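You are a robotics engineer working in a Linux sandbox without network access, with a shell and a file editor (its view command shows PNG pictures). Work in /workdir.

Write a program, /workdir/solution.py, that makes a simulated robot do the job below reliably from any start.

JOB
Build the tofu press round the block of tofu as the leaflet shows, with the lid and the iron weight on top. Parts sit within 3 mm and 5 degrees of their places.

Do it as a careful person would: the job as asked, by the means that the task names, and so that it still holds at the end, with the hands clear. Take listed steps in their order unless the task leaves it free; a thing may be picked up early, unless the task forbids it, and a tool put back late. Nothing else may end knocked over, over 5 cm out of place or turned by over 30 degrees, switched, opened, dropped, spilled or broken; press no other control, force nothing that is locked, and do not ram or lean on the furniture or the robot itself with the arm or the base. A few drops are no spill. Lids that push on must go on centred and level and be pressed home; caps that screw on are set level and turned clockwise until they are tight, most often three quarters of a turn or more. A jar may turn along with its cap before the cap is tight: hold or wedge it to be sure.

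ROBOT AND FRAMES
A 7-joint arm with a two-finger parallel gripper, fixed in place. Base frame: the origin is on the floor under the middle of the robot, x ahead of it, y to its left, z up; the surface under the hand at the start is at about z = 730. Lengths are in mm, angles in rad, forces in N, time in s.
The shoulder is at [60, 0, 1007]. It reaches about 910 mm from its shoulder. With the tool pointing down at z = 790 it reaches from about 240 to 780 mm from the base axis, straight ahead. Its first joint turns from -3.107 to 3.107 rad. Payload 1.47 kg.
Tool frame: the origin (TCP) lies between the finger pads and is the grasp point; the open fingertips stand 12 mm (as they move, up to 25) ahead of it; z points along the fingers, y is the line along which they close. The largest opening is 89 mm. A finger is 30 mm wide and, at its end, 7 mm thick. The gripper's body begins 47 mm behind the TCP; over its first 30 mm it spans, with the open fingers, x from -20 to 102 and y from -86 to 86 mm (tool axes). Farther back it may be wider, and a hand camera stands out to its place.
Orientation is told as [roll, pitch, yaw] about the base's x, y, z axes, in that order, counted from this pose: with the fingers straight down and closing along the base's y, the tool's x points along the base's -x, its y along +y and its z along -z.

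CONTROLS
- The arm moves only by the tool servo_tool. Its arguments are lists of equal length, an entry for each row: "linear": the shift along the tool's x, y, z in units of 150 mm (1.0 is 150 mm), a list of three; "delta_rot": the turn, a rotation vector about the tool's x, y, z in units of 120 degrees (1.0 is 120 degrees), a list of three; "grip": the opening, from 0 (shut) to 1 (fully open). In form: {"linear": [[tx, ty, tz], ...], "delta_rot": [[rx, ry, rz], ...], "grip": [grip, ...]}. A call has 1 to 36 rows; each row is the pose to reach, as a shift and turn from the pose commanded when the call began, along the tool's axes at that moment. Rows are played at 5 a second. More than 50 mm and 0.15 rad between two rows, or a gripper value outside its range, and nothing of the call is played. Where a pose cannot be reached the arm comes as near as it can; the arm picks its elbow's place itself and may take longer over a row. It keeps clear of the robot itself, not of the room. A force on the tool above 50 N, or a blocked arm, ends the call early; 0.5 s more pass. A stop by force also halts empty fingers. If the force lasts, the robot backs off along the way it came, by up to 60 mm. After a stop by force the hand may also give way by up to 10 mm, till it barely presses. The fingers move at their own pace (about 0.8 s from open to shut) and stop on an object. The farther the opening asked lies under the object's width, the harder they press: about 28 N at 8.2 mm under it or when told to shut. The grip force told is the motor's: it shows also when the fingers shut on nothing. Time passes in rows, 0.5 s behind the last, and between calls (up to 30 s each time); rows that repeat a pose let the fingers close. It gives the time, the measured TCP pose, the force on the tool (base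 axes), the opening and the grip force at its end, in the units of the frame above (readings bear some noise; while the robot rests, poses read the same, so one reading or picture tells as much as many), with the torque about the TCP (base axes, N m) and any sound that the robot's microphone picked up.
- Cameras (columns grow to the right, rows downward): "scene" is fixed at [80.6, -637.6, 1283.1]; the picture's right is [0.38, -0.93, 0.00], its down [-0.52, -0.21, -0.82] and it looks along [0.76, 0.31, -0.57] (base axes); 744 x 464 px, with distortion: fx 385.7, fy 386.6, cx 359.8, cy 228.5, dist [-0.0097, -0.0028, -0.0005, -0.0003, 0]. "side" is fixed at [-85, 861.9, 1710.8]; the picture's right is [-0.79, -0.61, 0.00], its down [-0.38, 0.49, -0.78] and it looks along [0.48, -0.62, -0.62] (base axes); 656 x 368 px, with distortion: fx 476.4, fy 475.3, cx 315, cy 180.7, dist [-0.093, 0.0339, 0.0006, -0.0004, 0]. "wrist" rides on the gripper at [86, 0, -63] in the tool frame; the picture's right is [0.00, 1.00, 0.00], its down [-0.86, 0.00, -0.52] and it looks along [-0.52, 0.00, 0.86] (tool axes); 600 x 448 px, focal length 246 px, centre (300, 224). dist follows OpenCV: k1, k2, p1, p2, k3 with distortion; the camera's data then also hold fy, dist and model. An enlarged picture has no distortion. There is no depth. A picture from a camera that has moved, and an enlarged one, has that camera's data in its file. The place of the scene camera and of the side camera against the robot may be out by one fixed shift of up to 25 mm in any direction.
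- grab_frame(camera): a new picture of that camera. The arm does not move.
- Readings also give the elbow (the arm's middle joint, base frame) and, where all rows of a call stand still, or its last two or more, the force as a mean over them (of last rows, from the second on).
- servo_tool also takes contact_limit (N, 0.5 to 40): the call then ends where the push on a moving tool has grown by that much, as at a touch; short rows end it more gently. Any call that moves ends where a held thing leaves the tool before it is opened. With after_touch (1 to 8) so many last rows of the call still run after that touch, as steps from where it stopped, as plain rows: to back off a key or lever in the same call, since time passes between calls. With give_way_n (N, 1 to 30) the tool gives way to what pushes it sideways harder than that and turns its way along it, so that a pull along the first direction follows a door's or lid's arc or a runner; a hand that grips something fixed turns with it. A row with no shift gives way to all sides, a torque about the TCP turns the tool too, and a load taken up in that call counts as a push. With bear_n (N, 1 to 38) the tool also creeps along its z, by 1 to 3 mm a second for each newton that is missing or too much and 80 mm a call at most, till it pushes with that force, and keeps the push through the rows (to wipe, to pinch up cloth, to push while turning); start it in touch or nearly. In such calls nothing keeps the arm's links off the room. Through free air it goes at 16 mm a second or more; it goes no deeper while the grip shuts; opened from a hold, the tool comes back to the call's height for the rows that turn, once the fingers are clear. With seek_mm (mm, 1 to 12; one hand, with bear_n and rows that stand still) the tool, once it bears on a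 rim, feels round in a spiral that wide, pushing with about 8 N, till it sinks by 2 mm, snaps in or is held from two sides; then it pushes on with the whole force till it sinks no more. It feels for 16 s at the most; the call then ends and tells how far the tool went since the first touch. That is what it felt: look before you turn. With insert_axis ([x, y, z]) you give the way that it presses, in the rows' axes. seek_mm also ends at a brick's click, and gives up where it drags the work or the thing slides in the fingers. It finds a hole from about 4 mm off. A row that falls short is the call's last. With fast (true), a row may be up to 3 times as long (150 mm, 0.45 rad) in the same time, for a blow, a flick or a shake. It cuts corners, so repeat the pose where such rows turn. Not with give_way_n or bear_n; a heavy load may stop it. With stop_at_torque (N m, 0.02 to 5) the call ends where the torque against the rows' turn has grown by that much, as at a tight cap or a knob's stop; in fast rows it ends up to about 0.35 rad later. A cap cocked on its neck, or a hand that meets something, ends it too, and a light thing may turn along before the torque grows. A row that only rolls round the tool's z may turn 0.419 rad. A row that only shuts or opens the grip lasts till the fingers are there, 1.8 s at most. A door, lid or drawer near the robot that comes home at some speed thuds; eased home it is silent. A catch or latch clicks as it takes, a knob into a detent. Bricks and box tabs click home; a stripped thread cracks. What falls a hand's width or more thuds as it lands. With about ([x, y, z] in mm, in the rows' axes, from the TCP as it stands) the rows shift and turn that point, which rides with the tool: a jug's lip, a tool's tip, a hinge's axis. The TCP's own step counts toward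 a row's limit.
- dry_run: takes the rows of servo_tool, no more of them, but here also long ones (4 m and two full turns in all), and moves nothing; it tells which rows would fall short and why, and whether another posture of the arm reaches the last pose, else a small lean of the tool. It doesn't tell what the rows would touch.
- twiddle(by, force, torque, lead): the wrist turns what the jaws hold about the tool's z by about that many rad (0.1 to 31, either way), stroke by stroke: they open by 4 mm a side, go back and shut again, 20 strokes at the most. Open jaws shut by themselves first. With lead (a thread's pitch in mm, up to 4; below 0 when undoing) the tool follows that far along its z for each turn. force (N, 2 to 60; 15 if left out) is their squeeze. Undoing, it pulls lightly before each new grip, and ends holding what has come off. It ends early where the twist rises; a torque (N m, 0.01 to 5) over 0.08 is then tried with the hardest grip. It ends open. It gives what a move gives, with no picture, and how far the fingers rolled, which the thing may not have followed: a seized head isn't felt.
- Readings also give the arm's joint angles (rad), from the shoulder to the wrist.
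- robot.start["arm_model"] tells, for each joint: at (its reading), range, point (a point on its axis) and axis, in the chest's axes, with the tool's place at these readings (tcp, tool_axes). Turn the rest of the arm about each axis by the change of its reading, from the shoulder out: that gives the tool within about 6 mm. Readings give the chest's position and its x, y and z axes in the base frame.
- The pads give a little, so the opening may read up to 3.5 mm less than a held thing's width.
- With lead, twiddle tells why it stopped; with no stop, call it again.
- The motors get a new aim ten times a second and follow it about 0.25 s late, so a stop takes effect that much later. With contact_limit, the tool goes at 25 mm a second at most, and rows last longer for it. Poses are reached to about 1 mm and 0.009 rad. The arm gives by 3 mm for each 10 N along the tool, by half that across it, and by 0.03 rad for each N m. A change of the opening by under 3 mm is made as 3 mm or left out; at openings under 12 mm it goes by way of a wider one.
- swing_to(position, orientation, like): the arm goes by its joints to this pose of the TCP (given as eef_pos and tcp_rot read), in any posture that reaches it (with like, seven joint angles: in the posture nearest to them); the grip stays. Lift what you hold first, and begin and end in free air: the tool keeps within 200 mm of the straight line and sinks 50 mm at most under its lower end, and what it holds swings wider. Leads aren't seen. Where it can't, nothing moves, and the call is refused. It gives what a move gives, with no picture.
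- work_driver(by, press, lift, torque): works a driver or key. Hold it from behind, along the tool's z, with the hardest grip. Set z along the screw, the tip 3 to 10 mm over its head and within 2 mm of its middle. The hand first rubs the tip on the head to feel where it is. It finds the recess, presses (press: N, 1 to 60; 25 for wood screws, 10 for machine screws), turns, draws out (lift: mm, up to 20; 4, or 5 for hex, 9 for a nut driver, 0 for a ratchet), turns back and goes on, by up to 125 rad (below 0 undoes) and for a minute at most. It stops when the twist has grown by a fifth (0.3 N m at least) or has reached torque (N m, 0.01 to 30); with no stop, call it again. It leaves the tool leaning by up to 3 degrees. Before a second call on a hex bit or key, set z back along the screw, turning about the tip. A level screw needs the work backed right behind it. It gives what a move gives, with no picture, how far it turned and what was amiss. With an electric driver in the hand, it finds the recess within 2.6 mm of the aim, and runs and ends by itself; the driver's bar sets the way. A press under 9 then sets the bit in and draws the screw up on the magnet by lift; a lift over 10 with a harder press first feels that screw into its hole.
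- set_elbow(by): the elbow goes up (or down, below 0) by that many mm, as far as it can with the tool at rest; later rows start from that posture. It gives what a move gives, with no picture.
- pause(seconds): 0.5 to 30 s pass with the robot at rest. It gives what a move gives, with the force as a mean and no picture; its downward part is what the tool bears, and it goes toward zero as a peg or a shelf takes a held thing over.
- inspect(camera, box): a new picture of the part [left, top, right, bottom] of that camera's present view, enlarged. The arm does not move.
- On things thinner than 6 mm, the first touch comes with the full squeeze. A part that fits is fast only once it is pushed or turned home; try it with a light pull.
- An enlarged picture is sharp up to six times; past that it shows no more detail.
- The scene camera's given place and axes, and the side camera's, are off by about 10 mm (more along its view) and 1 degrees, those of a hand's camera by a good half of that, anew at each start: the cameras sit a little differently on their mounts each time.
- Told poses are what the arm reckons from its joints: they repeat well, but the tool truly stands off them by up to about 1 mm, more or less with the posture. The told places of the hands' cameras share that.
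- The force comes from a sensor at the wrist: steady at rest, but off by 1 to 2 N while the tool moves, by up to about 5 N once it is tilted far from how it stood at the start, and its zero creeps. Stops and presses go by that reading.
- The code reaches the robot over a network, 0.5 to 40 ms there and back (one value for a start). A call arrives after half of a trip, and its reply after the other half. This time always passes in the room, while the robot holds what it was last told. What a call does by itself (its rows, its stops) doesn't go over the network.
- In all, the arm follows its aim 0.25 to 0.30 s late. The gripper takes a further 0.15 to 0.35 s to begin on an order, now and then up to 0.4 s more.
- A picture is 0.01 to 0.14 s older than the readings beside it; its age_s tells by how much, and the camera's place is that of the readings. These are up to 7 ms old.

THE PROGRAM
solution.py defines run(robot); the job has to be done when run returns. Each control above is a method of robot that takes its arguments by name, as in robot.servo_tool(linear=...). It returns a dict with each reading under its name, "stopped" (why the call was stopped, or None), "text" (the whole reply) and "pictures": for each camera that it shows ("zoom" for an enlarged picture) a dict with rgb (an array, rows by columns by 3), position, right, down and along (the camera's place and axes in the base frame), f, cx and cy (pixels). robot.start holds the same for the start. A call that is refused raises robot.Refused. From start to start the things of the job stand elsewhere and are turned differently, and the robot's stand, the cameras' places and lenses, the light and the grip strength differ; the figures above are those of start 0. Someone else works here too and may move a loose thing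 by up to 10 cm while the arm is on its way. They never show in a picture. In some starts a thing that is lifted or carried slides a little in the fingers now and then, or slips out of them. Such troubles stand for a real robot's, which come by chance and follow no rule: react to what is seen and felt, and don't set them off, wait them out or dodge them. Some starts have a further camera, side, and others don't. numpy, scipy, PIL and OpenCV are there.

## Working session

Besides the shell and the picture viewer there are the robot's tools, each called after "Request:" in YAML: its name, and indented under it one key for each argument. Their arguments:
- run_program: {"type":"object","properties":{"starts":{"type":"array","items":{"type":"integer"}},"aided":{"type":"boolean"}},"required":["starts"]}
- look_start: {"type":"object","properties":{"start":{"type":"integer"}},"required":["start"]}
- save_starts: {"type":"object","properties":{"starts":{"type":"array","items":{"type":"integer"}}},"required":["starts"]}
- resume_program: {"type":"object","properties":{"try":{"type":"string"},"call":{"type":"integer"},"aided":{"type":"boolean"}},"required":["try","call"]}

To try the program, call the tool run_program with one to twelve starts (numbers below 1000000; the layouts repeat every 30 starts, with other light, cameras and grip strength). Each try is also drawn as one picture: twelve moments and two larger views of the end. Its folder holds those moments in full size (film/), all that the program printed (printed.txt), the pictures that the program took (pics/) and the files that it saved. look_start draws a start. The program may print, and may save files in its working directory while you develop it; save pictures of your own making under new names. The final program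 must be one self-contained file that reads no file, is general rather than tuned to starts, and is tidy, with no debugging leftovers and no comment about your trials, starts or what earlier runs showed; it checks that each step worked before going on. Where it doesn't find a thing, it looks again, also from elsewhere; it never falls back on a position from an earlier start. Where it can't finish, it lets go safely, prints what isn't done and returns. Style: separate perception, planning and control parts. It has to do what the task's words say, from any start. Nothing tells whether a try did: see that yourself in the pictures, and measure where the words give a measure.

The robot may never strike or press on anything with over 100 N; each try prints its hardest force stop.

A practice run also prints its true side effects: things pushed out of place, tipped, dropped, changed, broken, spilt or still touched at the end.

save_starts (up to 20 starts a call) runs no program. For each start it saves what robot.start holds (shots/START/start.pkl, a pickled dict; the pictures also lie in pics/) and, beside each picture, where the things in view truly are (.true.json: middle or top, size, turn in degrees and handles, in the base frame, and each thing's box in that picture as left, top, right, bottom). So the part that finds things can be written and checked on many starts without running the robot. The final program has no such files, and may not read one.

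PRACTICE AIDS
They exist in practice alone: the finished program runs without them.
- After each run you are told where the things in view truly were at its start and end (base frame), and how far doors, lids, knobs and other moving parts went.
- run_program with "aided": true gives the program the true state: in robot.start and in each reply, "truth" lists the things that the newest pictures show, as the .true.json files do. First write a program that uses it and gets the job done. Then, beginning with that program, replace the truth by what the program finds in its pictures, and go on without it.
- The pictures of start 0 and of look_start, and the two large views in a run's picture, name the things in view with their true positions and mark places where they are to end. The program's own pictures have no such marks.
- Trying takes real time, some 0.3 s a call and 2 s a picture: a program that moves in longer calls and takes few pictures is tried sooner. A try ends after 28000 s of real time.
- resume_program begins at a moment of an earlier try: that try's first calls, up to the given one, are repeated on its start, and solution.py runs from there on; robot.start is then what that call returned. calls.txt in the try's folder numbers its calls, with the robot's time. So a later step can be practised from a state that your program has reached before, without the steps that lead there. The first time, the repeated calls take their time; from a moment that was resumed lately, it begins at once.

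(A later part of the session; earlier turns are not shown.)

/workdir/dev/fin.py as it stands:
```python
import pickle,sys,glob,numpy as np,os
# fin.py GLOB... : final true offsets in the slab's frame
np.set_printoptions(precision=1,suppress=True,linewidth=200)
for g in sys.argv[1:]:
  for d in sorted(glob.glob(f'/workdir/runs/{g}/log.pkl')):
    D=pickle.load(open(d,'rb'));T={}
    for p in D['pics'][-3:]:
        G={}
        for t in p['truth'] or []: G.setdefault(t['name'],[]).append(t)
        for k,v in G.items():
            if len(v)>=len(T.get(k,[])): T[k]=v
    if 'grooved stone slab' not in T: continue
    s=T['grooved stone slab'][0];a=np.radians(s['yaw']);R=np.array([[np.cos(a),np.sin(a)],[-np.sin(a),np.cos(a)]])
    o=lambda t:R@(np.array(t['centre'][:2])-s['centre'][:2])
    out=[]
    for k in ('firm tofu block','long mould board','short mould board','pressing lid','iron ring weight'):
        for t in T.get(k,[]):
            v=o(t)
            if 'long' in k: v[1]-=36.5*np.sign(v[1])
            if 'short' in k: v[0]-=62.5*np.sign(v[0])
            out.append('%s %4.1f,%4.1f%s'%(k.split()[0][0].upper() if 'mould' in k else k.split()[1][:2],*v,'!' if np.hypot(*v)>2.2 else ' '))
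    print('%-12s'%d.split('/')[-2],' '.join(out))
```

Request:
run_program:
  starts: [62,76,64,67,69,72,73,74,75,77,78,79]
  aided: true

```text
start 62: the program ran to its end; ended at 458 s after 296 calls; force stops 0; side effects: none; picture: runs/049_start62/film.png
truly, at the start (base frame, mm): grooved stone slab middle [513.0, 75.0, 743.0], turned -27.0 degrees; firm tofu block middle [410.0, -113.0, 763.0], turned 116.0 degrees; long mould board middle [617.0, 339.0, 777.0], turned -93.0 degrees; short mould board middle [514.0, 345.0, 773.0], turned -93.0 degrees; long mould board middle [669.0, 336.0, 777.0], turned -93.0 degrees; short mould board middle [566.0, 342.0, 773.0], turned -93.0 degrees; pressing lid middle [748.0, -180.0, 765.0], turned 85.0 degrees; iron ring weight middle [716.0, 55.0, 745.0], turned -75.0 degrees
truly, at the end (base frame, mm): grooved stone slab middle [513.0, 75.0, 743.0], turned -27.0 degrees; firm tofu block middle [514.0, 74.0, 780.0], turned 153.0 degrees; long mould board middle [530.0, 108.0, 787.0], turned 153.0 degrees; short mould board middle [569.0, 47.0, 791.0], turned -117.0 degrees; long mould board middle [497.0, 43.0, 787.0], turned 153.0 degrees; short mould board middle [457.0, 104.0, 791.0], turned -117.0 degrees; pressing lid middle [513.0, 76.0, 839.0], turned 152.0 degrees; iron ring weight middle [513.0, 76.0, 831.0], turned -11.0 degrees; blue tofu plate middle [454.0, -153.0, 734.0], turned -98.0 degrees; board holder middle [591.0, 341.0, 740.0], turned -93.0 degrees; leaflet middle [923.0, 55.0, 863.0], turned -96.0 degrees
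Done: the press is built, with the lid and the weight on top.

start 76: the program ran to its end; ended at 845 s after 501 calls; force stops 0; side effects: none; picture: runs/049_start76/film.png
truly, at the start (base frame, mm): grooved stone slab middle [532.0, 133.0, 743.0], turned 14.0 degrees; firm tofu block middle [535.0, -324.0, 754.0], turned 0.0 degrees; long mould board middle [571.0, 433.0, 777.0], turned -71.0 degrees; short mould board middle [473.0, 400.0, 773.0], turned -71.0 degrees; long mould board middle [621.0, 450.0, 777.0], turned -71.0 degrees; short mould board middle [522.0, 417.0, 773.0], turned -71.0 degrees; pressing lid middle [732.0, -130.0, 765.0], turned 165.0 degrees; iron ring weight middle [696.0, -16.0, 745.0], turned -170.0 degrees; board holder middle [547.0, 425.0, 740.0], turned -71.0 degrees
truly, at the end (base frame, mm): grooved stone slab middle [532.0, 133.0, 743.0], turned 14.0 degrees; firm tofu block middle [533.0, 133.0, 780.0], turned 14.0 degrees; long mould board middle [542.0, 98.0, 787.0], turned -166.0 degrees; short mould board middle [593.0, 149.0, 791.0], turned -75.0 degrees; long mould board middle [524.0, 169.0, 787.0], turned -166.0 degrees; short mould board middle [473.0, 118.0, 791.0], turned -76.0 degrees; pressing lid middle [533.0, 133.0, 839.0], turned -166.0 degrees; iron ring weight middle [533.0, 133.0, 831.0], turned -63.0 degrees; blue tofu plate middle [555.0, -90.0, 734.0], turned -90.0 degrees; board holder middle [544.0, 424.0, 740.0], turned -71.0 degrees; leaflet middle [940.0, 195.0, 863.0], turned -91.0 degrees
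Trying again: the long board slipped out of the fingers.
Trying again: the long board slipped out of the fingers.
Trying again: the long board slipped out of the fingers.
Trying again: the long board slipped out of the fingers.
FORCED DROP ('lid', 5) 0.85
Trying again: the lid slipped out of the fingers.
Done: the press is built, with the lid and the weight on top.

start 64: the program ran to its end; ended at 554 s after 349 calls; force stops 0; side effects: none; picture: runs/049_start64/film.png
truly, at the start (base frame, mm): grooved stone slab middle [580.0, 90.0, 743.0], turned -90.0 degrees; firm tofu block middle [377.0, -43.0, 754.0], turned -30.0 degrees; long mould board middle [561.0, 328.0, 777.0], turned -76.0 degrees; short mould board middle [460.0, 303.0, 773.0], turned -76.0 degrees; long mould board middle [612.0, 341.0, 777.0], turned -76.0 degrees; short mould board middle [511.0, 316.0, 773.0], turned -76.0 degrees; pressing lid middle [742.0, 116.0, 765.0], turned -62.0 degrees; iron ring weight middle [737.0, -301.0, 745.0], turned 43.0 degrees; board holder middle [536.0, 322.0, 740.0], turned -76.0 degrees
truly, at the end (base frame, mm): grooved stone slab middle [580.0, 90.0, 743.0], turned -90.0 degrees; firm tofu block middle [581.0, 90.0, 780.0], turned 91.0 degrees; long mould board middle [616.0, 89.0, 787.0], turned -90.0 degrees; short mould board middle [579.0, 152.0, 791.0], turned 180.0 degrees; long mould board middle [543.0, 90.0, 787.0], turned -90.0 degrees; short mould board middle [579.0, 27.0, 791.0], turned 180.0 degrees; pressing lid middle [580.0, 90.0, 839.0], turned -90.0 degrees; iron ring weight middle [579.0, 90.0, 831.0], turned 63.0 degrees; blue tofu plate middle [555.0, -140.0, 734.0], turned -90.0 degrees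; board holder middle [535.0, 322.0, 740.0], turned -76.0 degrees; leaflet middle [919.0, 11.0, 863.0], turned -91.0 degrees
Trying again: the short board slipped out of the fingers.
FORCED DROP ('ring weight', 6) 0.76
Trying again: the ring weight slipped out of the fingers.
Done: the press is built, with the lid and the weight on top.

start 67: the program ran to its end; ended at 451 s after 291 calls; force stops 0; side effects: none; picture: runs/049_start67/film.png
truly, at the start (base frame, mm): grooved stone slab middle [549.0, 39.0, 743.0], turned -76.0 degrees; firm tofu block middle [709.0, 92.0, 754.0], turned 87.0 degrees; long mould board middle [511.0, 326.0, 777.0], turned -69.0 degrees; short mould board middle [414.0, 288.0, 773.0], turned -69.0 degrees; long mould board middle [560.0, 345.0, 777.0], turned -69.0 degrees; short mould board middle [463.0, 307.0, 773.0], turned -69.0 degrees; pressing lid middle [718.0, -100.0, 765.0], turned 130.0 degrees; iron ring weight middle [814.0, -256.0, 745.0], turned 171.0 degrees; board holder middle [487.0, 316.0, 740.0], turned -69.0 degrees
truly, at the end (base frame, mm): grooved stone slab middle [549.0, 39.0, 743.0], turned -76.0 degrees; firm tofu block middle [549.0, 39.0, 780.0], turned -76.0 degrees; long mould board middle [584.0, 48.0, 787.0], turned 104.0 degrees; short mould board middle [564.0, -22.0, 791.0], turned -166.0 degrees; long mould board middle [513.0, 31.0, 787.0], turned 104.0 degrees; short mould board middle [534.0, 100.0, 791.0], turned -166.0 degrees; pressing lid middle [548.0, 39.0, 839.0], turned 104.0 degrees; iron ring weight middle [549.0, 39.0, 831.0], turned -171.0 degrees; blue tofu plate middle [555.0, -190.0, 734.0], turned -90.0 degrees; board holder middle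 [487.0, 316.0, 740.0], turned -69.0 degrees; leaflet middle [927.0, 57.0, 863.0], turned -95.0 degrees
Done: the press is built, with the lid and the weight on top.

start 69: the program ran to its end; ended at 451 s after 291 calls; force stops 0; side effects: none; picture: runs/049_start69/film.png
truly, at the start (base frame, mm): grooved stone slab middle [551.0, 76.0, 743.0], turned -88.0 degrees; firm tofu block middle [434.0, -103.0, 759.0], turned -39.0 degrees; long mould board middle [542.0, 305.0, 777.0], turned -84.0 degrees; short mould board middle [439.0, 294.0, 773.0], turned -84.0 degrees; long mould board middle [594.0, 310.0, 777.0], turned -84.0 degrees; short mould board middle [491.0, 300.0, 773.0], turned -84.0 degrees; pressing lid middle [725.0, -76.0, 765.0], turned -146.0 degrees; iron ring weight middle [684.0, -316.0, 745.0], turned 134.0 degrees; board holder middle [517.0, 302.0, 740.0], turned -84.0 degrees; blue tofu plate middle [506.0, -192.0, 734.0], turned -105.0 degrees
truly, at the end (base frame, mm): grooved stone slab middle [551.0, 76.0, 743.0], turned -88.0 degrees; firm tofu block middle [552.0, 76.0, 780.0], turned 92.0 degrees; long mould board middle [588.0, 77.0, 787.0], turned -87.0 degrees; short mould board middle [554.0, 14.0, 791.0], turned -178.0 degrees; long mould board middle [515.0, 74.0, 787.0], turned -87.0 degrees; short mould board middle [548.0, 138.0, 791.0], turned -178.0 degrees; pressing lid middle [551.0, 76.0, 839.0], turned -87.0 degrees; iron ring weight middle [551.0, 76.0, 831.0], turned 171.0 degrees; board holder middle [513.0, 302.0, 740.0], turned -84.0 degrees; blue tofu plate middle [506.0, -192.0, 734.0], turned -105.0 degrees; leaflet middle [974.0, 129.0, 863.0], turned -97.0 degrees
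Done: the press is built, with the lid and the weight on top.

start 72: the program ran to its end; ended at 527 s after 334 calls; force stops 0; side effects: none; picture: runs/049_start72/film.png
truly, at the start (base frame, mm): grooved stone slab middle [670.0, 34.0, 743.0], turned -6.0 degrees; firm tofu block middle [525.0, -252.0, 759.0], turned 89.0 degrees; long mould board middle [689.0, 245.0, 777.0], turned -79.0 degrees; short mould board middle [587.0, 225.0, 773.0], turned -79.0 degrees; long mould board middle [741.0, 254.0, 777.0], turned -79.0 degrees; short mould board middle [638.0, 235.0, 773.0], turned -79.0 degrees; pressing lid middle [740.0, -202.0, 765.0], turned 10.0 degrees; iron ring weight middle [353.0, -25.0, 745.0], turned 148.0 degrees; board holder middle [664.0, 240.0, 740.0], turned -79.0 degrees
truly, at the end (base frame, mm): grooved stone slab middle [670.0, 34.0, 743.0], turned -6.0 degrees; firm tofu block middle [669.0, 34.0, 780.0], turned 174.0 degrees; long mould board middle [673.0, 70.0, 787.0], turned 174.0 degrees; short mould board middle [731.0, 26.0, 791.0], turned -96.0 degrees; long mould board middle [665.0, -3.0, 787.0], turned 174.0 degrees; short mould board middle [607.0, 40.0, 791.0], turned -96.0 degrees; pressing lid middle [670.0, 34.0, 839.0], turned -6.0 degrees; iron ring weight middle [670.0, 34.0, 831.0], turned -124.0 degrees; leaflet middle [943.0, 58.0, 863.0], turned -91.0 degrees; board holder middle [664.0, 240.0, 740.0], turned -79.0 degrees; blue tofu plate middle [603.0, -239.0, 734.0], turned -92.0 degrees
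Trying again: the tofu is not where it was.
FORCED DROP ('short board', 4) 0.68
Trying again: the short board slipped out of the fingers.
Done: the press is built, with the lid and the weight on top.

start 73: the program ran to its end; ended at 503 s after 319 calls; force stops 0; side effects: none; picture: runs/049_start73/film.png
truly, at the start (base frame, mm): grooved stone slab middle [574.0, 1.0, 743.0], turned 104.0 degrees; firm tofu block middle [493.0, -263.0, 760.0], turned 154.0 degrees; long mould board middle [621.0, 275.0, 777.0], turned -114.0 degrees; short mould board middle [526.0, 318.0, 773.0], turned -114.0 degrees; long mould board middle [668.0, 254.0, 777.0], turned -114.0 degrees; short mould board middle [573.0, 297.0, 773.0], turned -114.0 degrees; pressing lid middle [747.0, -110.0, 765.0], turned 62.0 degrees; iron ring weight middle [745.0, -303.0, 745.0], turned -85.0 degrees; board holder middle [597.0, 286.0, 740.0], turned -114.0 degrees
truly, at the end (base frame, mm): grooved stone slab middle [574.0, 1.0, 743.0], turned 104.0 degrees; firm tofu block middle [575.0, 1.0, 780.0], turned 103.0 degrees; long mould board middle [609.0, 10.0, 787.0], turned 103.0 degrees; short mould board middle [589.0, -59.0, 791.0], turned -167.0 degrees; long mould board middle [538.0, -7.0, 787.0], turned 103.0 degrees; short mould board middle [560.0, 63.0, 791.0], turned -167.0 degrees; pressing lid middle [575.0, 2.0, 839.0], turned 103.0 degrees; iron ring weight middle [575.0, 2.0, 831.0], turned -49.0 degrees; blue tofu plate middle [585.0, -270.0, 734.0], turned -77.0 degrees; board holder middle [597.0, 286.0, 740.0], turned -114.0 degrees; leaflet middle [942.0, 41.0, 863.0], turned -93.0 degrees
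FORCED DROP ('long board', 1) 0.01
Trying again: the long board slipped out of the fingers.
Done: the press is built, with the lid and the weight on top.

start 74: the program ran to its end; ended at 596 s after 362 calls; force stops 0; side effects: none; picture: runs/049_start74/film.png
truly, at the start (base frame, mm): grooved stone slab middle [494.0, 100.0, 743.0], turned 30.0 degrees; firm tofu block middle [554.0, -172.0, 763.0], turned -39.0 degrees; long mould board middle [665.0, 353.0, 777.0], turned -79.0 degrees; short mould board middle [563.0, 333.0, 773.0], turned -79.0 degrees; long mould board middle [716.0, 364.0, 777.0], turned -79.0 degrees; short mould board middle [614.0, 343.0, 773.0], turned -79.0 degrees; pressing lid middle [750.0, -37.0, 765.0], turned -32.0 degrees; iron ring weight middle [703.0, -188.0, 745.0], turned 48.0 degrees; board holder middle [639.0, 348.0, 740.0], turned -79.0 degrees
truly, at the end (base frame, mm): grooved stone slab middle [494.0, 100.0, 743.0], turned 30.0 degrees; firm tofu block middle [495.0, 100.0, 780.0], turned 30.0 degrees; long mould board middle [513.0, 68.0, 787.0], turned -150.0 degrees; short mould board middle [550.0, 131.0, 791.0], turned 119.0 degrees; long mould board middle [477.0, 132.0, 787.0], turned -150.0 degrees; short mould board middle [440.0, 69.0, 791.0], turned 120.0 degrees; pressing lid middle [495.0, 100.0, 839.0], turned 30.0 degrees; iron ring weight middle [494.0, 100.0, 831.0], turned 1.0 degrees; blue tofu plate middle [568.0, -122.0, 734.0], turned -91.0 degrees; board holder middle [639.0, 348.0, 740.0], turned -79.0 degrees
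FORCED DROP ('short board', 3) 0.92
Trying again: the short board slipped out of the fingers.
Done: the press is built, with the lid and the weight on top.

start 75: the program ran to its end; ended at 555 s after 349 calls; force stops 0; side effects: none; picture: runs/049_start75/film.png
truly, at the start (base frame, mm): grooved stone slab middle [660.0, -35.0, 743.0], turned -149.0 degrees; firm tofu block middle [403.0, -244.0, 763.0], turned -157.0 degrees; long mould board middle [597.0, 202.0, 777.0], turned -91.0 degrees; short mould board middle [493.0, 204.0, 773.0], turned -91.0 degrees; long mould board middle [649.0, 201.0, 777.0], turned -91.0 degrees; short mould board middle [545.0, 203.0, 773.0], turned -91.0 degrees; pressing lid middle [749.0, -271.0, 765.0], turned 36.0 degrees; iron ring weight middle [578.0, -400.0, 745.0], turned -149.0 degrees; board holder middle [571.0, 203.0, 740.0], turned -91.0 degrees
truly, at the end (base frame, mm): grooved stone slab middle [660.0, -35.0, 743.0], turned -149.0 degrees; firm tofu block middle [660.0, -35.0, 780.0], turned -149.0 degrees; long mould board middle [679.0, -67.0, 787.0], turned -149.0 degrees; short mould board middle [714.0, -3.0, 791.0], turned 121.0 degrees; long mould board middle [641.0, -4.0, 787.0], turned -149.0 degrees; short mould board middle [606.0, -67.0, 791.0], turned 121.0 degrees; pressing lid middle [660.0, -35.0, 839.0], turned 31.0 degrees; iron ring weight middle [660.0, -36.0, 831.0], turned -168.0 degrees; leaflet middle [916.0, 39.0, 863.0], turned -95.0 degrees; board holder middle [568.0, 202.0, 740.0], turned -92.0 degrees; blue tofu plate middle [459.0, -210.0, 734.0], turned -93.0 degrees
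Trying again: the tofu slipped out of the fingers.
FORCED DROP ('tofu', 0) 0.27
Trying again: the tofu slipped out of the fingers.
Done: the press is built, with the lid and the weight on top.

start 77: the program ran to its end; ended at 632 s after 408 calls; force stops 0; side effects: none; picture: runs/049_start77/film.png
truly, at the start (base frame, mm): grooved stone slab middle [505.0, 27.0, 743.0], turned 10.0 degrees; firm tofu block middle [336.0, -229.0, 759.0], turned -161.0 degrees; long mould board middle [698.0, 251.0, 777.0], turned -114.0 degrees; short mould board middle [604.0, 294.0, 773.0], turned -114.0 degrees; long mould board middle [746.0, 230.0, 777.0], turned -114.0 degrees; short mould board middle [651.0, 273.0, 773.0], turned -114.0 degrees; pressing lid middle [735.0, -188.0, 765.0], turned 176.0 degrees; iron ring weight middle [813.0, -351.0, 745.0], turned -90.0 degrees
truly, at the end (base frame, mm): grooved stone slab middle [505.0, 27.0, 743.0], turned 10.0 degrees; firm tofu block middle [505.0, 27.0, 780.0], turned -170.0 degrees; long mould board middle [511.0, -9.0, 787.0], turned -170.0 degrees; short mould board middle [567.0, 37.0, 791.0], turned 100.0 degrees; long mould board middle [499.0, 63.0, 787.0], turned -170.0 degrees; short mould board middle [444.0, 16.0, 791.0], turned 100.0 degrees; pressing lid middle [505.0, 27.0, 839.0], turned -170.0 degrees; iron ring weight middle [506.0, 27.0, 831.0], turned -137.0 degrees; blue tofu plate middle [425.0, -187.0, 734.0], turned -84.0 degrees; board holder middle [675.0, 262.0, 740.0], turned -115.0 degrees
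FORCED DROP ('long board', 1) 0.62
Trying again: the long board slipped out of the fingers.
Done: the press is built, with the lid and the weight on top.

start 78: the program ran to its end; ended at 1046 s after 604 calls; force stops 0; side effects: none; picture: runs/049_start78/film.png
truly, at the start (base frame, mm): grooved stone slab middle [636.0, 114.0, 743.0], turned -10.0 degrees; firm tofu block middle [853.0, -229.0, 754.0], turned -86.0 degrees; long mould board middle [542.0, 350.0, 777.0], turned -75.0 degrees; short mould board middle [442.0, 323.0, 773.0], turned -75.0 degrees; long mould board middle [593.0, 363.0, 777.0], turned -75.0 degrees; short mould board middle [492.0, 337.0, 773.0], turned -75.0 degrees; pressing lid middle [739.0, -100.0, 765.0], turned 123.0 degrees; iron ring weight middle [517.0, -317.0, 745.0], turned -93.0 degrees; blue tofu plate middle [555.0, -140.0, 734.0], turned -90.0 degrees; board holder middle [517.0, 343.0, 740.0], turned -75.0 degrees
truly, at the end (base frame, mm): grooved stone slab middle [636.0, 114.0, 743.0], turned -10.0 degrees; firm tofu block middle [635.0, 114.0, 780.0], turned -10.0 degrees; long mould board middle [642.0, 150.0, 787.0], turned -10.0 degrees; short mould board middle [698.0, 103.0, 791.0], turned -99.0 degrees; long mould board middle [630.0, 78.0, 787.0], turned -10.0 degrees; short mould board middle [574.0, 124.0, 791.0], turned -99.0 degrees; pressing lid middle [636.0, 114.0, 839.0], turned 171.0 degrees; iron ring weight middle [636.0, 114.0, 831.0], turned 13.0 degrees; leaflet middle [935.0, 62.0, 863.0], turned -90.0 degrees; blue tofu plate middle [555.0, -140.0, 734.0], turned -90.0 degrees; board holder middle [517.0, 343.0, 740.0], turned -75.0 degrees
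FORCED DROP ('long board', 2) 0.6
Trying again: the long board slipped out of the fingers.
Trying again: the long board is not where it was.
Trying again: the lid is not where it was.
Done: the press is built, with the lid and the weight on top.

start 79: the program ran to its end; ended at 767 s after 451 calls; force stops 0; side effects: none; picture: runs/049_start79/film.png
truly, at the start (base frame, mm): grooved stone slab middle [587.0, 53.0, 743.0], turned -132.0 degrees; firm tofu block middle [451.0, -150.0, 760.0], turned -151.0 degrees; long mould board middle [592.0, 324.0, 777.0], turned -118.0 degrees; short mould board middle [500.0, 373.0, 773.0], turned -118.0 degrees; long mould board middle [638.0, 300.0, 777.0], turned -118.0 degrees; short mould board middle [546.0, 348.0, 773.0], turned -118.0 degrees; pressing lid middle [751.0, -281.0, 765.0], turned 39.0 degrees; iron ring weight middle [616.0, -342.0, 745.0], turned 96.0 degrees; blue tofu plate middle [539.0, -178.0, 734.0], turned -83.0 degrees
truly, at the end (base frame, mm): grooved stone slab middle [587.0, 53.0, 743.0], turned -132.0 degrees; firm tofu block middle [588.0, 51.0, 780.0], turned -132.0 degrees; long mould board middle [614.0, 28.0, 787.0], turned -132.0 degrees; short mould board middle [545.0, 7.0, 791.0], turned 138.0 degrees; long mould board middle [560.0, 77.0, 787.0], turned -132.0 degrees; short mould board middle [629.0, 98.0, 791.0], turned 138.0 degrees; pressing lid middle [588.0, 52.0, 839.0], turned 47.0 degrees; iron ring weight middle [587.0, 53.0, 831.0], turned 89.0 degrees; blue tofu plate middle [539.0, -178.0, 734.0], turned -83.0 degrees; leaflet middle [923.0, 16.0, 863.0], turned -94.0 degrees; board holder middle [571.0, 336.0, 740.0],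 turned -118.0 degrees
FORCED DROP ('short board', 3) 0.18
Trying again: the short board slipped out of the fingers.
Trying again: the short board is not where it was.
Done: the press is built, with the lid and the weight on top.
```

```bash
cd /workdir; python3 dev/fin.py '049*'; ./sm 049_start76 049_start78 | grep -v forget_kn | head -90
```

```text
049_start62  to  1.3,-0.4  L  0.2, 0.6  L  0.3, 0.7  S  0.1, 0.5  S -0.6, 0.4  li -0.5, 0.9  ri -0.5, 0.9 
049_start64  to  0.0, 1.0  L  1.0,-0.5  L -0.0,-0.5  S  0.5,-1.0  S  0.5,-1.0  li  0.0, 0.0  ri -0.0,-1.0 
049_start67  to  0.0, 0.0  L -0.3,-0.4  L -0.9,-0.4  S  0.3,-0.2  S -0.3, 0.2  li -0.2,-1.0  ri  0.0, 0.0 
049_start69  to  0.0, 1.0  L  0.3, 0.5  L  0.7, 0.5  S -0.4, 0.8  S  0.4,-0.8  li  0.0, 0.0  ri  0.0, 0.0 
049_start72  to -1.0,-0.1  L -0.8,-0.4  L -1.1,-0.8  S -1.0,-1.6  S -0.8,-0.6  li  0.0, 0.0  ri  0.0, 0.0 
049_start73  to -0.2,-1.0  L  0.3, 0.4  L  0.9, 0.4  S  0.7,-0.0  S  1.0,-1.4  li  0.7,-1.2  ri  0.7,-1.2 
049_start74  to  0.9,-0.5  L  0.5,-0.7  L  1.3,-0.3  S  1.5,-1.2  S  0.2, 0.2  li  0.9,-0.5  ri  0.0, 0.0 
049_start75  to  0.0, 0.0  L  0.2, 0.7  L  0.3, 0.1  S -0.3, 0.4  S  0.3,-0.4  li  0.0, 0.0  ri  0.5, 0.9 
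049_start76  to  1.0,-0.2  L  1.2, 0.1  L  0.9, 0.4  S  0.6, 0.8  S  1.6,-0.3  li  1.0,-0.2  ri  1.0,-0.2 
049_start77  to  0.0, 0.0  L -0.3, 0.0  L  0.3,-0.0  S  0.3,-0.9  S  0.5,-0.2  li  0.0, 0.0  ri  1.0,-0.2 
049_start78  to -1.0,-0.2  L -0.3,-0.0  L  0.3, 0.0  S  0.5,-0.1  S -0.3,-0.9  li  0.0, 0.0  ri  0.0, 0.0 
049_start79  to  0.8, 2.1! L  0.5, 0.3  L  0.2, 0.4  S -0.2,-0.4  S  1.0, 1.1  li  0.1, 1.4  ri  0.0, 0.0 
== 049_start76
> survey 
> take tofu insert w56.0 grasp (0.0 0.0 -16.4 | 0.0 0.0 180.0) spare 145 [535.3 -323.2 775.5]
  HOME seat tofu True (0.3 -0.1 -0.8 | 0.1 -0.1 -0.2)
> take long board insert w9.0 grasp (0.0 0.0 9.3 | 0.0 0.0 0.0) spare 52 [569.7 434.3 814.3]
   #96 r24 {'bear_n': 2.5} t166.9 pos [541.9  98.2 833.4] F [-1.5  0.3  2.7] w 8.8 gf 27.7  
  HOME seat long board True (-0.4 0.1 -0.7 | 0.0 -0.0 0.0)
> take long board insert w9.0 grasp (2.1 0.0 11.2 | 0.0 10.0 0.0) spare 18 [618.9 451.2 814.3]
   #118 r10  t197.5 pos [620.4 448.9 886. ] F [-0.2 -0.6  0.6] w 0.0 gf 22.4 stopped in row 6: the held thing left the tool; the commanded pose is now
> take_stock long board
> views_round long board
> take long board rest w9.0 grasp (-2.9 0.0 -83.8 | -0.0 -165.0 -0.0) spare 23 [618.5 452.0 736.6]
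> set_down long board
> take_stock long board
> views_round long board
> take long board rest w78.0 grasp (0.0 13.2 -39.0 | -90.0 -0.0 -0.0) spare 153 [414.2 261.1 732.7]
> set_down long board
   #186 r23  t327.3 pos [ 316.  -235.7  842.3] F [ 0.  -0.6  0.2] w 35.2 gf 2.4 stopped in row 20: the held thing left the tool; the commanded pose is
! Trouble in set_down the long board slipped out of the fingers
> take_stock long board
> views_round long board
> take long board rest w17.6 grasp (-76.2 25.4 -13.9 | -35.1 -35.1 -84.9) spare 214 [344.0 -156.1 733.2]
   #215 r10  t382.6 pos [ 386.3 -220.7  813.4] F [ 0.4  0.4 -0.2] w 0.0 gf 23.0 stopped in row 5: the held thing left the tool; the commanded pose is 
> take_stock long board
> views_round long board
> take long board rest w17.6 grasp (-76.2 25.4 -13.9 | -35.1 -35.1 -84.9) spare 217 [346.9 -155.9 733.6]
> set_down long board
> take long board insert w9.0 grasp (0.0 0.0 9.3 | 0.0 0.0 180.0) spare 153 [370.0 280.0 807.3]
   #272 r10  t491.8 pos [371.1 281.4 874.5] F [-0.1  0.3  0.3] w 0.0 gf 22.3 stopped in row 5: the held thing left the tool; the commanded pose is now
> take_stock long board
> views_round long board
> take long board insert w9.0 grasp (0.0 0.0 9.3 | 0.0 0.0 0.0) spare 154 [369.9 282.0 806.8]
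  HOME seat long board True (-0.0 -0.0 -1.6 | -0.3 -0.0 0.1)
> take short board insert w9.0 grasp (0.0 0.0 9.3 | 0.0 0.0 0.0) spare 148 [470.9 399.8 806.4]
  HOME seat short board True (0.2 0.3 -0.5 | -0.1 -0.6 0.1)
> take short board insert w9.0 grasp (0.0 0.0 9.3 | 0.0 0.0 0.0) spare 101 [520.1 416.8 806.4]
  HOME seat short board True (0.2 0.8 -1.2 | 0.2 -0.5 -0.0)
> take lid insert w18.0 grasp (0.0 0.0 45.0 | 0.0 0.0 0.0) spare 40 [732.3 -127.9 740.1]
! FORCED DROP ('lid', 5) 0.846671150421887
! Trouble in insert the lid slipped out of the fingers
> take_stock lid
> views_round lid
> take lid insert w18.0 grasp (0.0 0.0 45.0 | 0.0 0.0 180.0) spare 199 [560.7 92.1 836.2]
  HOME seat lid True (-0.1 -0.1 -0.6 | 0.0 0.0 -0.0)
> take ring weight insert w56.0 grasp (0.0 0.0 -1.4 | 0.0 0.0 180.0) spare 89 [696.0 -15.8 756.6]
  HOME seat ring weight True (-0.3 0.1 -1.0 | -0.1 -0.0 -0.1)
> views_round ring weight
real 1111.51162261963
== 049_start78
> survey 
> take tofu drag w64.4 grasp (1.6 3.2 -7.8 | -14.6 29.8 -3.9)(0.0 0.0 0.0 | 0.0 0.0 24.0) spare 14 [852.3 -229.7 776.2]
> drag tofu
   #45 r18 {'contact_limit': 8.0} t99.2 pos [ 848.4 -227.8  774. ] F [ 0.9 -0.3  0.6] w 58.1 gf 3.0 stopped in row 1: the held thing left the tool; th
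   #46 r17 {'contact_limit': 8.0} t100.3 pos [ 837.7 -231.9  774.8] F [0.4 1.  2.4] w 58.5 gf 4.2 stopped in row 3: the held thing left the tool; the 
> take tofu insert w56.0 grasp (1.0 0.0 -13.2 | 0.0 20.0 0.0) spare 25 [797.8 -248.1 777.4]
  HOME seat tofu True (0.6 0.5 -1.0 | -0.2 0.6 0.1)
> take long board insert w9.0 grasp (0.0 0.0 9.3 | 0.0 0.0 0.0) spare 126 [542.1 349.4 813.9]
   #123 r24 {'bear_n': 2.5} t205.8 pos [642.5 150.6 836.6] F [-2.9 -1.7  6. ] w 8.8 gf 28.4  
  HOME seat long board True (-0.5 -0.6 -0.4 | -0.1 0.0 -0.0)
> take long board insert w9.0 grasp (0.0 0.0 9.3 | 0.0 0.0 0.0) spare 77 [592.3 362.8 813.9]
! FORCED DROP ('long board', 2) 0.55940250042109
   #150 r2  t244.3 pos [617.7 170.2 930.8] F [ 0.2 -0.7  0.3] w 0.0 gf 22.5 stopped in row 2: the held thing left the tool; the commanded pose is now 
! Trouble in insert the long board slipped out of the fingers
> take_stock long board
> views_round long board
> survey long board
   #191 r17 {'bear_n': 3.5} t338.5 pos [637.2 108.4 828. ] F [-0.2 -1.3  2.4] w 0.0 gf 22.4  
   #200 r17 {'bear_n': 3.5} t355.7 pos [633.8 106.5 827.4] F [0.5 0.8 2.8] w 0.0 gf 22.5  
> take long board rest w9.0 grasp (-92.0 0.0 -9.9 | -90.0 -0.0 155.8) spare 209 [673.3 171.4 805.4]
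! Trouble in take the long board is not where it was
> take_stock long board
> views_round long board
> survey long board
> take long board rest w78.0 grasp (1.5 16.5 -39.0 | 15.7 -119.2 -119.2) spare 32 [672.9 180.4 793.0]
> set_down long board
> take long board rest w17.6 grasp (76.2 25.4 -13.9 | -35.1 -35.1 -84.9) spare 158 [390.0 81.0 733.7]
> set_down long board
> take long board insert w9.0 grasp (0.0 0.0 9.3 | 0.0 0.0 0.0) spare 97 [390.0 120.0 807.2]
  HOME seat long board True (0.0 -0.6 0.6 | -0.1 0.0 0.1)
> take long board rest w9.0 grasp (92.0 0.0 -44.6 | 155.8 0.0 90.0) spare 101 [641.6 150.0 746.6]
> set_down long board
> take_stock long board
> views_round long board
> take long board rest w17.6 grasp (-76.2 25.4 -13.9 | -35.1 -35.1 -84.9) spare 218 [443.1 114.6 733.1]
> set_down long board
> take long board insert w9.0 grasp (0.0 0.0 9.3 | 0.0 0.0 180.0) spare 97 [390.0 120.0 807.2]
  HOME seat long board True (-0.5 -0.3 -1.2 | 0.2 -0.0 0.1)
> take short board insert w9.0 grasp (0.0 0.0 9.3 | 0.0 0.0 0.0) spare 222 [441.7 322.2 806.4]
  HOME seat short board True (0.1 0.1 -1.0 | -0.3 -0.6 -0.2)
> take short board insert w9.0 grasp (0.0 0.0 9.3 | 0.0 0.0 180.0) spare 175 [491.7 335.5 806.3]
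```

View /workdir/runs/049_start78/film.png

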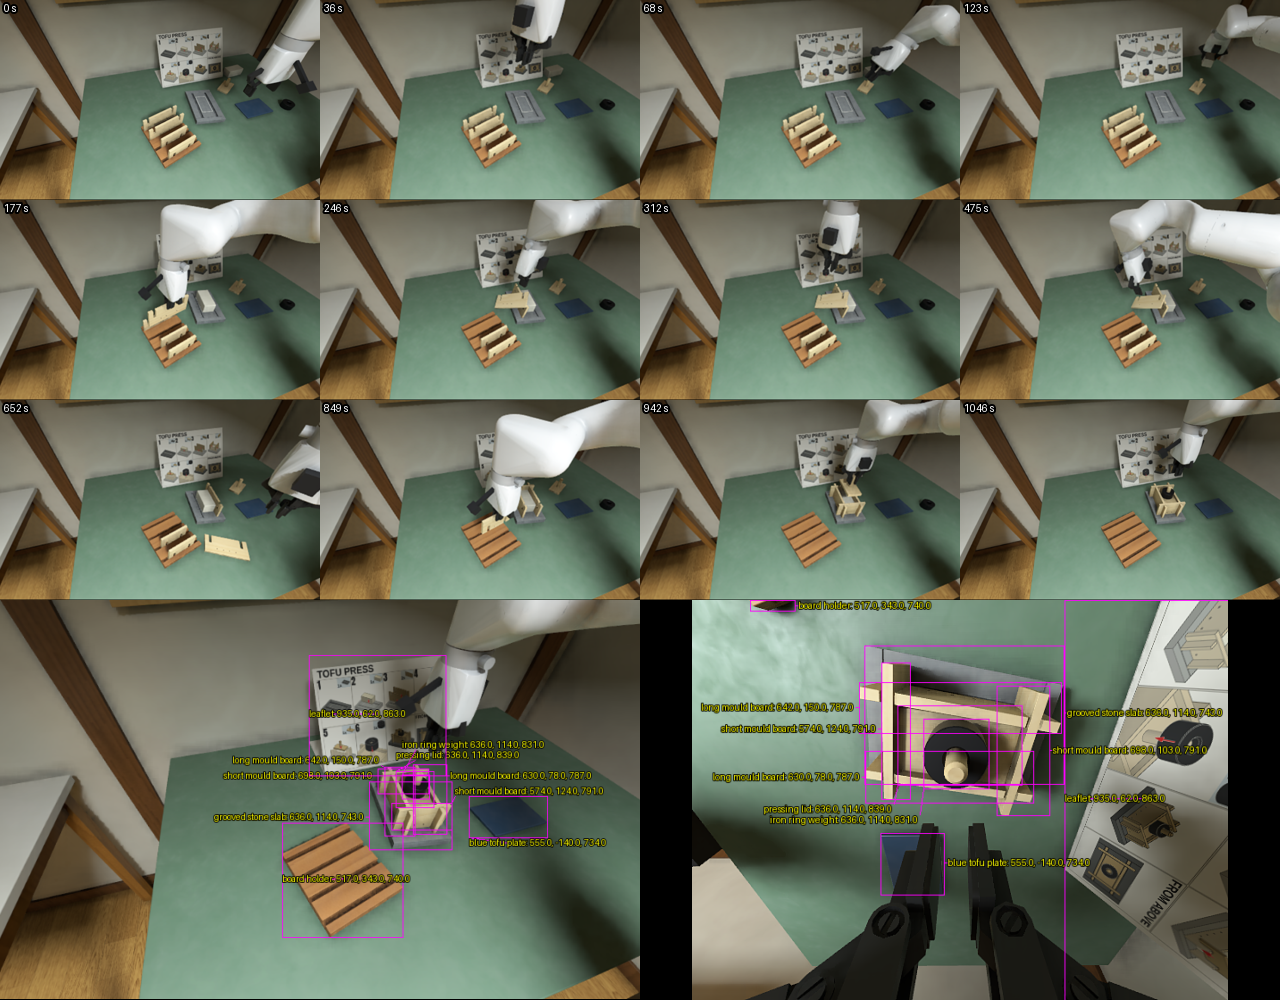

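```bash
cd /workdir; grep -E "TOFU|^> (take|rub)|^!" runs/049_start79/log.txt | cut -c1-150; grep -h TOFU runs/049_start*/log.txt | awk '{print}' | cut -c1-80 | awk 'NR%6==0' | head -30
```

```text
> take tofu insert w56.0 grasp (0.00 0.00 -16.42 | 0.00 0.00 180.00)(0.00 0.00 0.00 | 0.00 0.00 0.00) spare 136 [448.68 -149.05 781.51] yaw 28.59 tilt
  TOFU [ 1.   -1.15  0.  ] [ 1. -2.]
> take long board insert w9.0 grasp (0.00 0.00 9.32 | 0.00 0.00 0.00)(0.00 0.00 0.00 | 0.00 0.00 0.00) spare 98 [591.52 324.60 814.57] yaw -117.90 til
  TOFU [ 0.98 -1.1   0.  ] [ 1. -2.]
> take long board insert w9.0 grasp (0.00 0.00 9.32 | 0.00 0.00 0.00)(0.00 0.00 0.00 | 0.00 0.00 0.00) spare 70 [637.48 300.27 814.57] yaw -117.90 til
  TOFU [ 1.08 -1.14  0.  ] [ 1. -2.]
> take short board insert w9.0 grasp (0.00 0.00 9.32 | 0.00 0.00 0.00)(0.00 0.00 0.00 | 0.00 0.00 0.00) spare 145 [499.61 373.27 806.57] yaw -117.90 t
! FORCED DROP ('short board', 3) 0.17845579243971732
! Trouble in insert the short board slipped out of the fingers
> take_stock short board
  TOFU [ 1.08 -1.11  0.  ] [ 1. -2.]
> take short board insert w9.0 grasp (0.00 0.00 9.32 | 0.00 0.00 0.00)(0.00 0.00 0.00 | 0.00 0.00 0.00) spare 124 [545.71 348.48 806.57] yaw -117.91 t
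  TOFU [ 0.94 -1.22  0.  ] [ 1. -2.]
> take short board rest w70.0 grasp (0.00 15.61 -35.00 | 0.00 127.28 127.28)(0.00 0.00 0.00 | 0.00 0.00 0.00) spare 223 [570.96 212.67 748.21] yaw 56.
  TOFU [ 1.04 -1.14  0.  ] [ 1. -2.]
> take short board rest w19.6 grasp (-51.20 24.76 -36.42 | -31.30 -31.30 -85.99)(0.00 0.00 0.00 | 0.00 0.00 0.00) spare 66 [337.50 239.69 733.92] yaw 
! Trouble in take the short board is not where it was
> take_stock short board
  TOFU [ 1.04 -1.18  0.  ] [ 1. -2.]
> take short board rest w70.0 grasp (0.00 15.61 -35.00 | 0.00 127.28 127.28)(0.00 0.00 0.00 | 0.00 0.00 0.00) spare 38 [296.76 185.86 732.78] yaw 28.9
  TOFU [ 1.   -1.08  0.  ] [ 1. -2.]
> take short board rest w19.6 grasp (-51.20 24.76 -36.42 | -31.30 -31.30 -85.99)(0.00 0.00 0.00 | 0.00 0.00 0.00) spare 66 [337.50 239.69 733.92] yaw 
  TOFU [ 1.05 -1.11  0.  ] [ 1. -2.]
> take short board insert w9.0 grasp (0.00 0.00 9.32 | 0.00 0.00 180.00)(0.00 0.00 0.00 | 0.00 0.00 0.00) spare 107 [320.00 270.00 799.42] yaw -30.00 
  TOFU [ 1.03 -1.11  0.  ] [ 1. -2.]
> take lid insert w18.0 grasp (-0.53 0.93 46.88 | -10.47 6.04 119.64)(0.00 0.00 0.00 | 0.00 0.00 0.00) spare 22 [751.60 -279.80 740.19] yaw 39.32 tilt
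> take ring weight insert w56.0 grasp (0.00 0.00 -1.42 | 0.00 0.00 150.00)(0.00 0.00 0.00 | 0.00 0.00 0.00) spare 73 [616.22 -340.79 757.46] yaw -3.17
  TOFU [0.58 0.15 0.  ] [1. 0.]
  TOFU [-0.27  0.43  0.  ] [0. 0.]
  TOFU [ 0.33 -0.17  0.  ] [1. 0.]
  TOFU [-0.12  0.34  0.  ] [-1.  0.]
  TOFU [ 0.31 -0.12  0.  ] [1. 0.]
  TOFU [ 0.61 -0.07  0.  ] [1. 0.]
  TOFU [-0.36  0.45  0.  ] [0. 0.]
  TOFU [ 0.8  -0.08  0.  ] [1. 0.]
  TOFU [-0.39  0.16  0.  ] [0. 0.]
  TOFU [-0.25  0.05  0.  ] [0. 0.]
  TOFU [-0.47  0.02  0.  ] [-1.  0.]
  TOFU [ 1.   -1.15  0.  ] [ 1. -2.]
  TOFU [ 1.04 -1.18  0.  ] [ 1. -2.]
```

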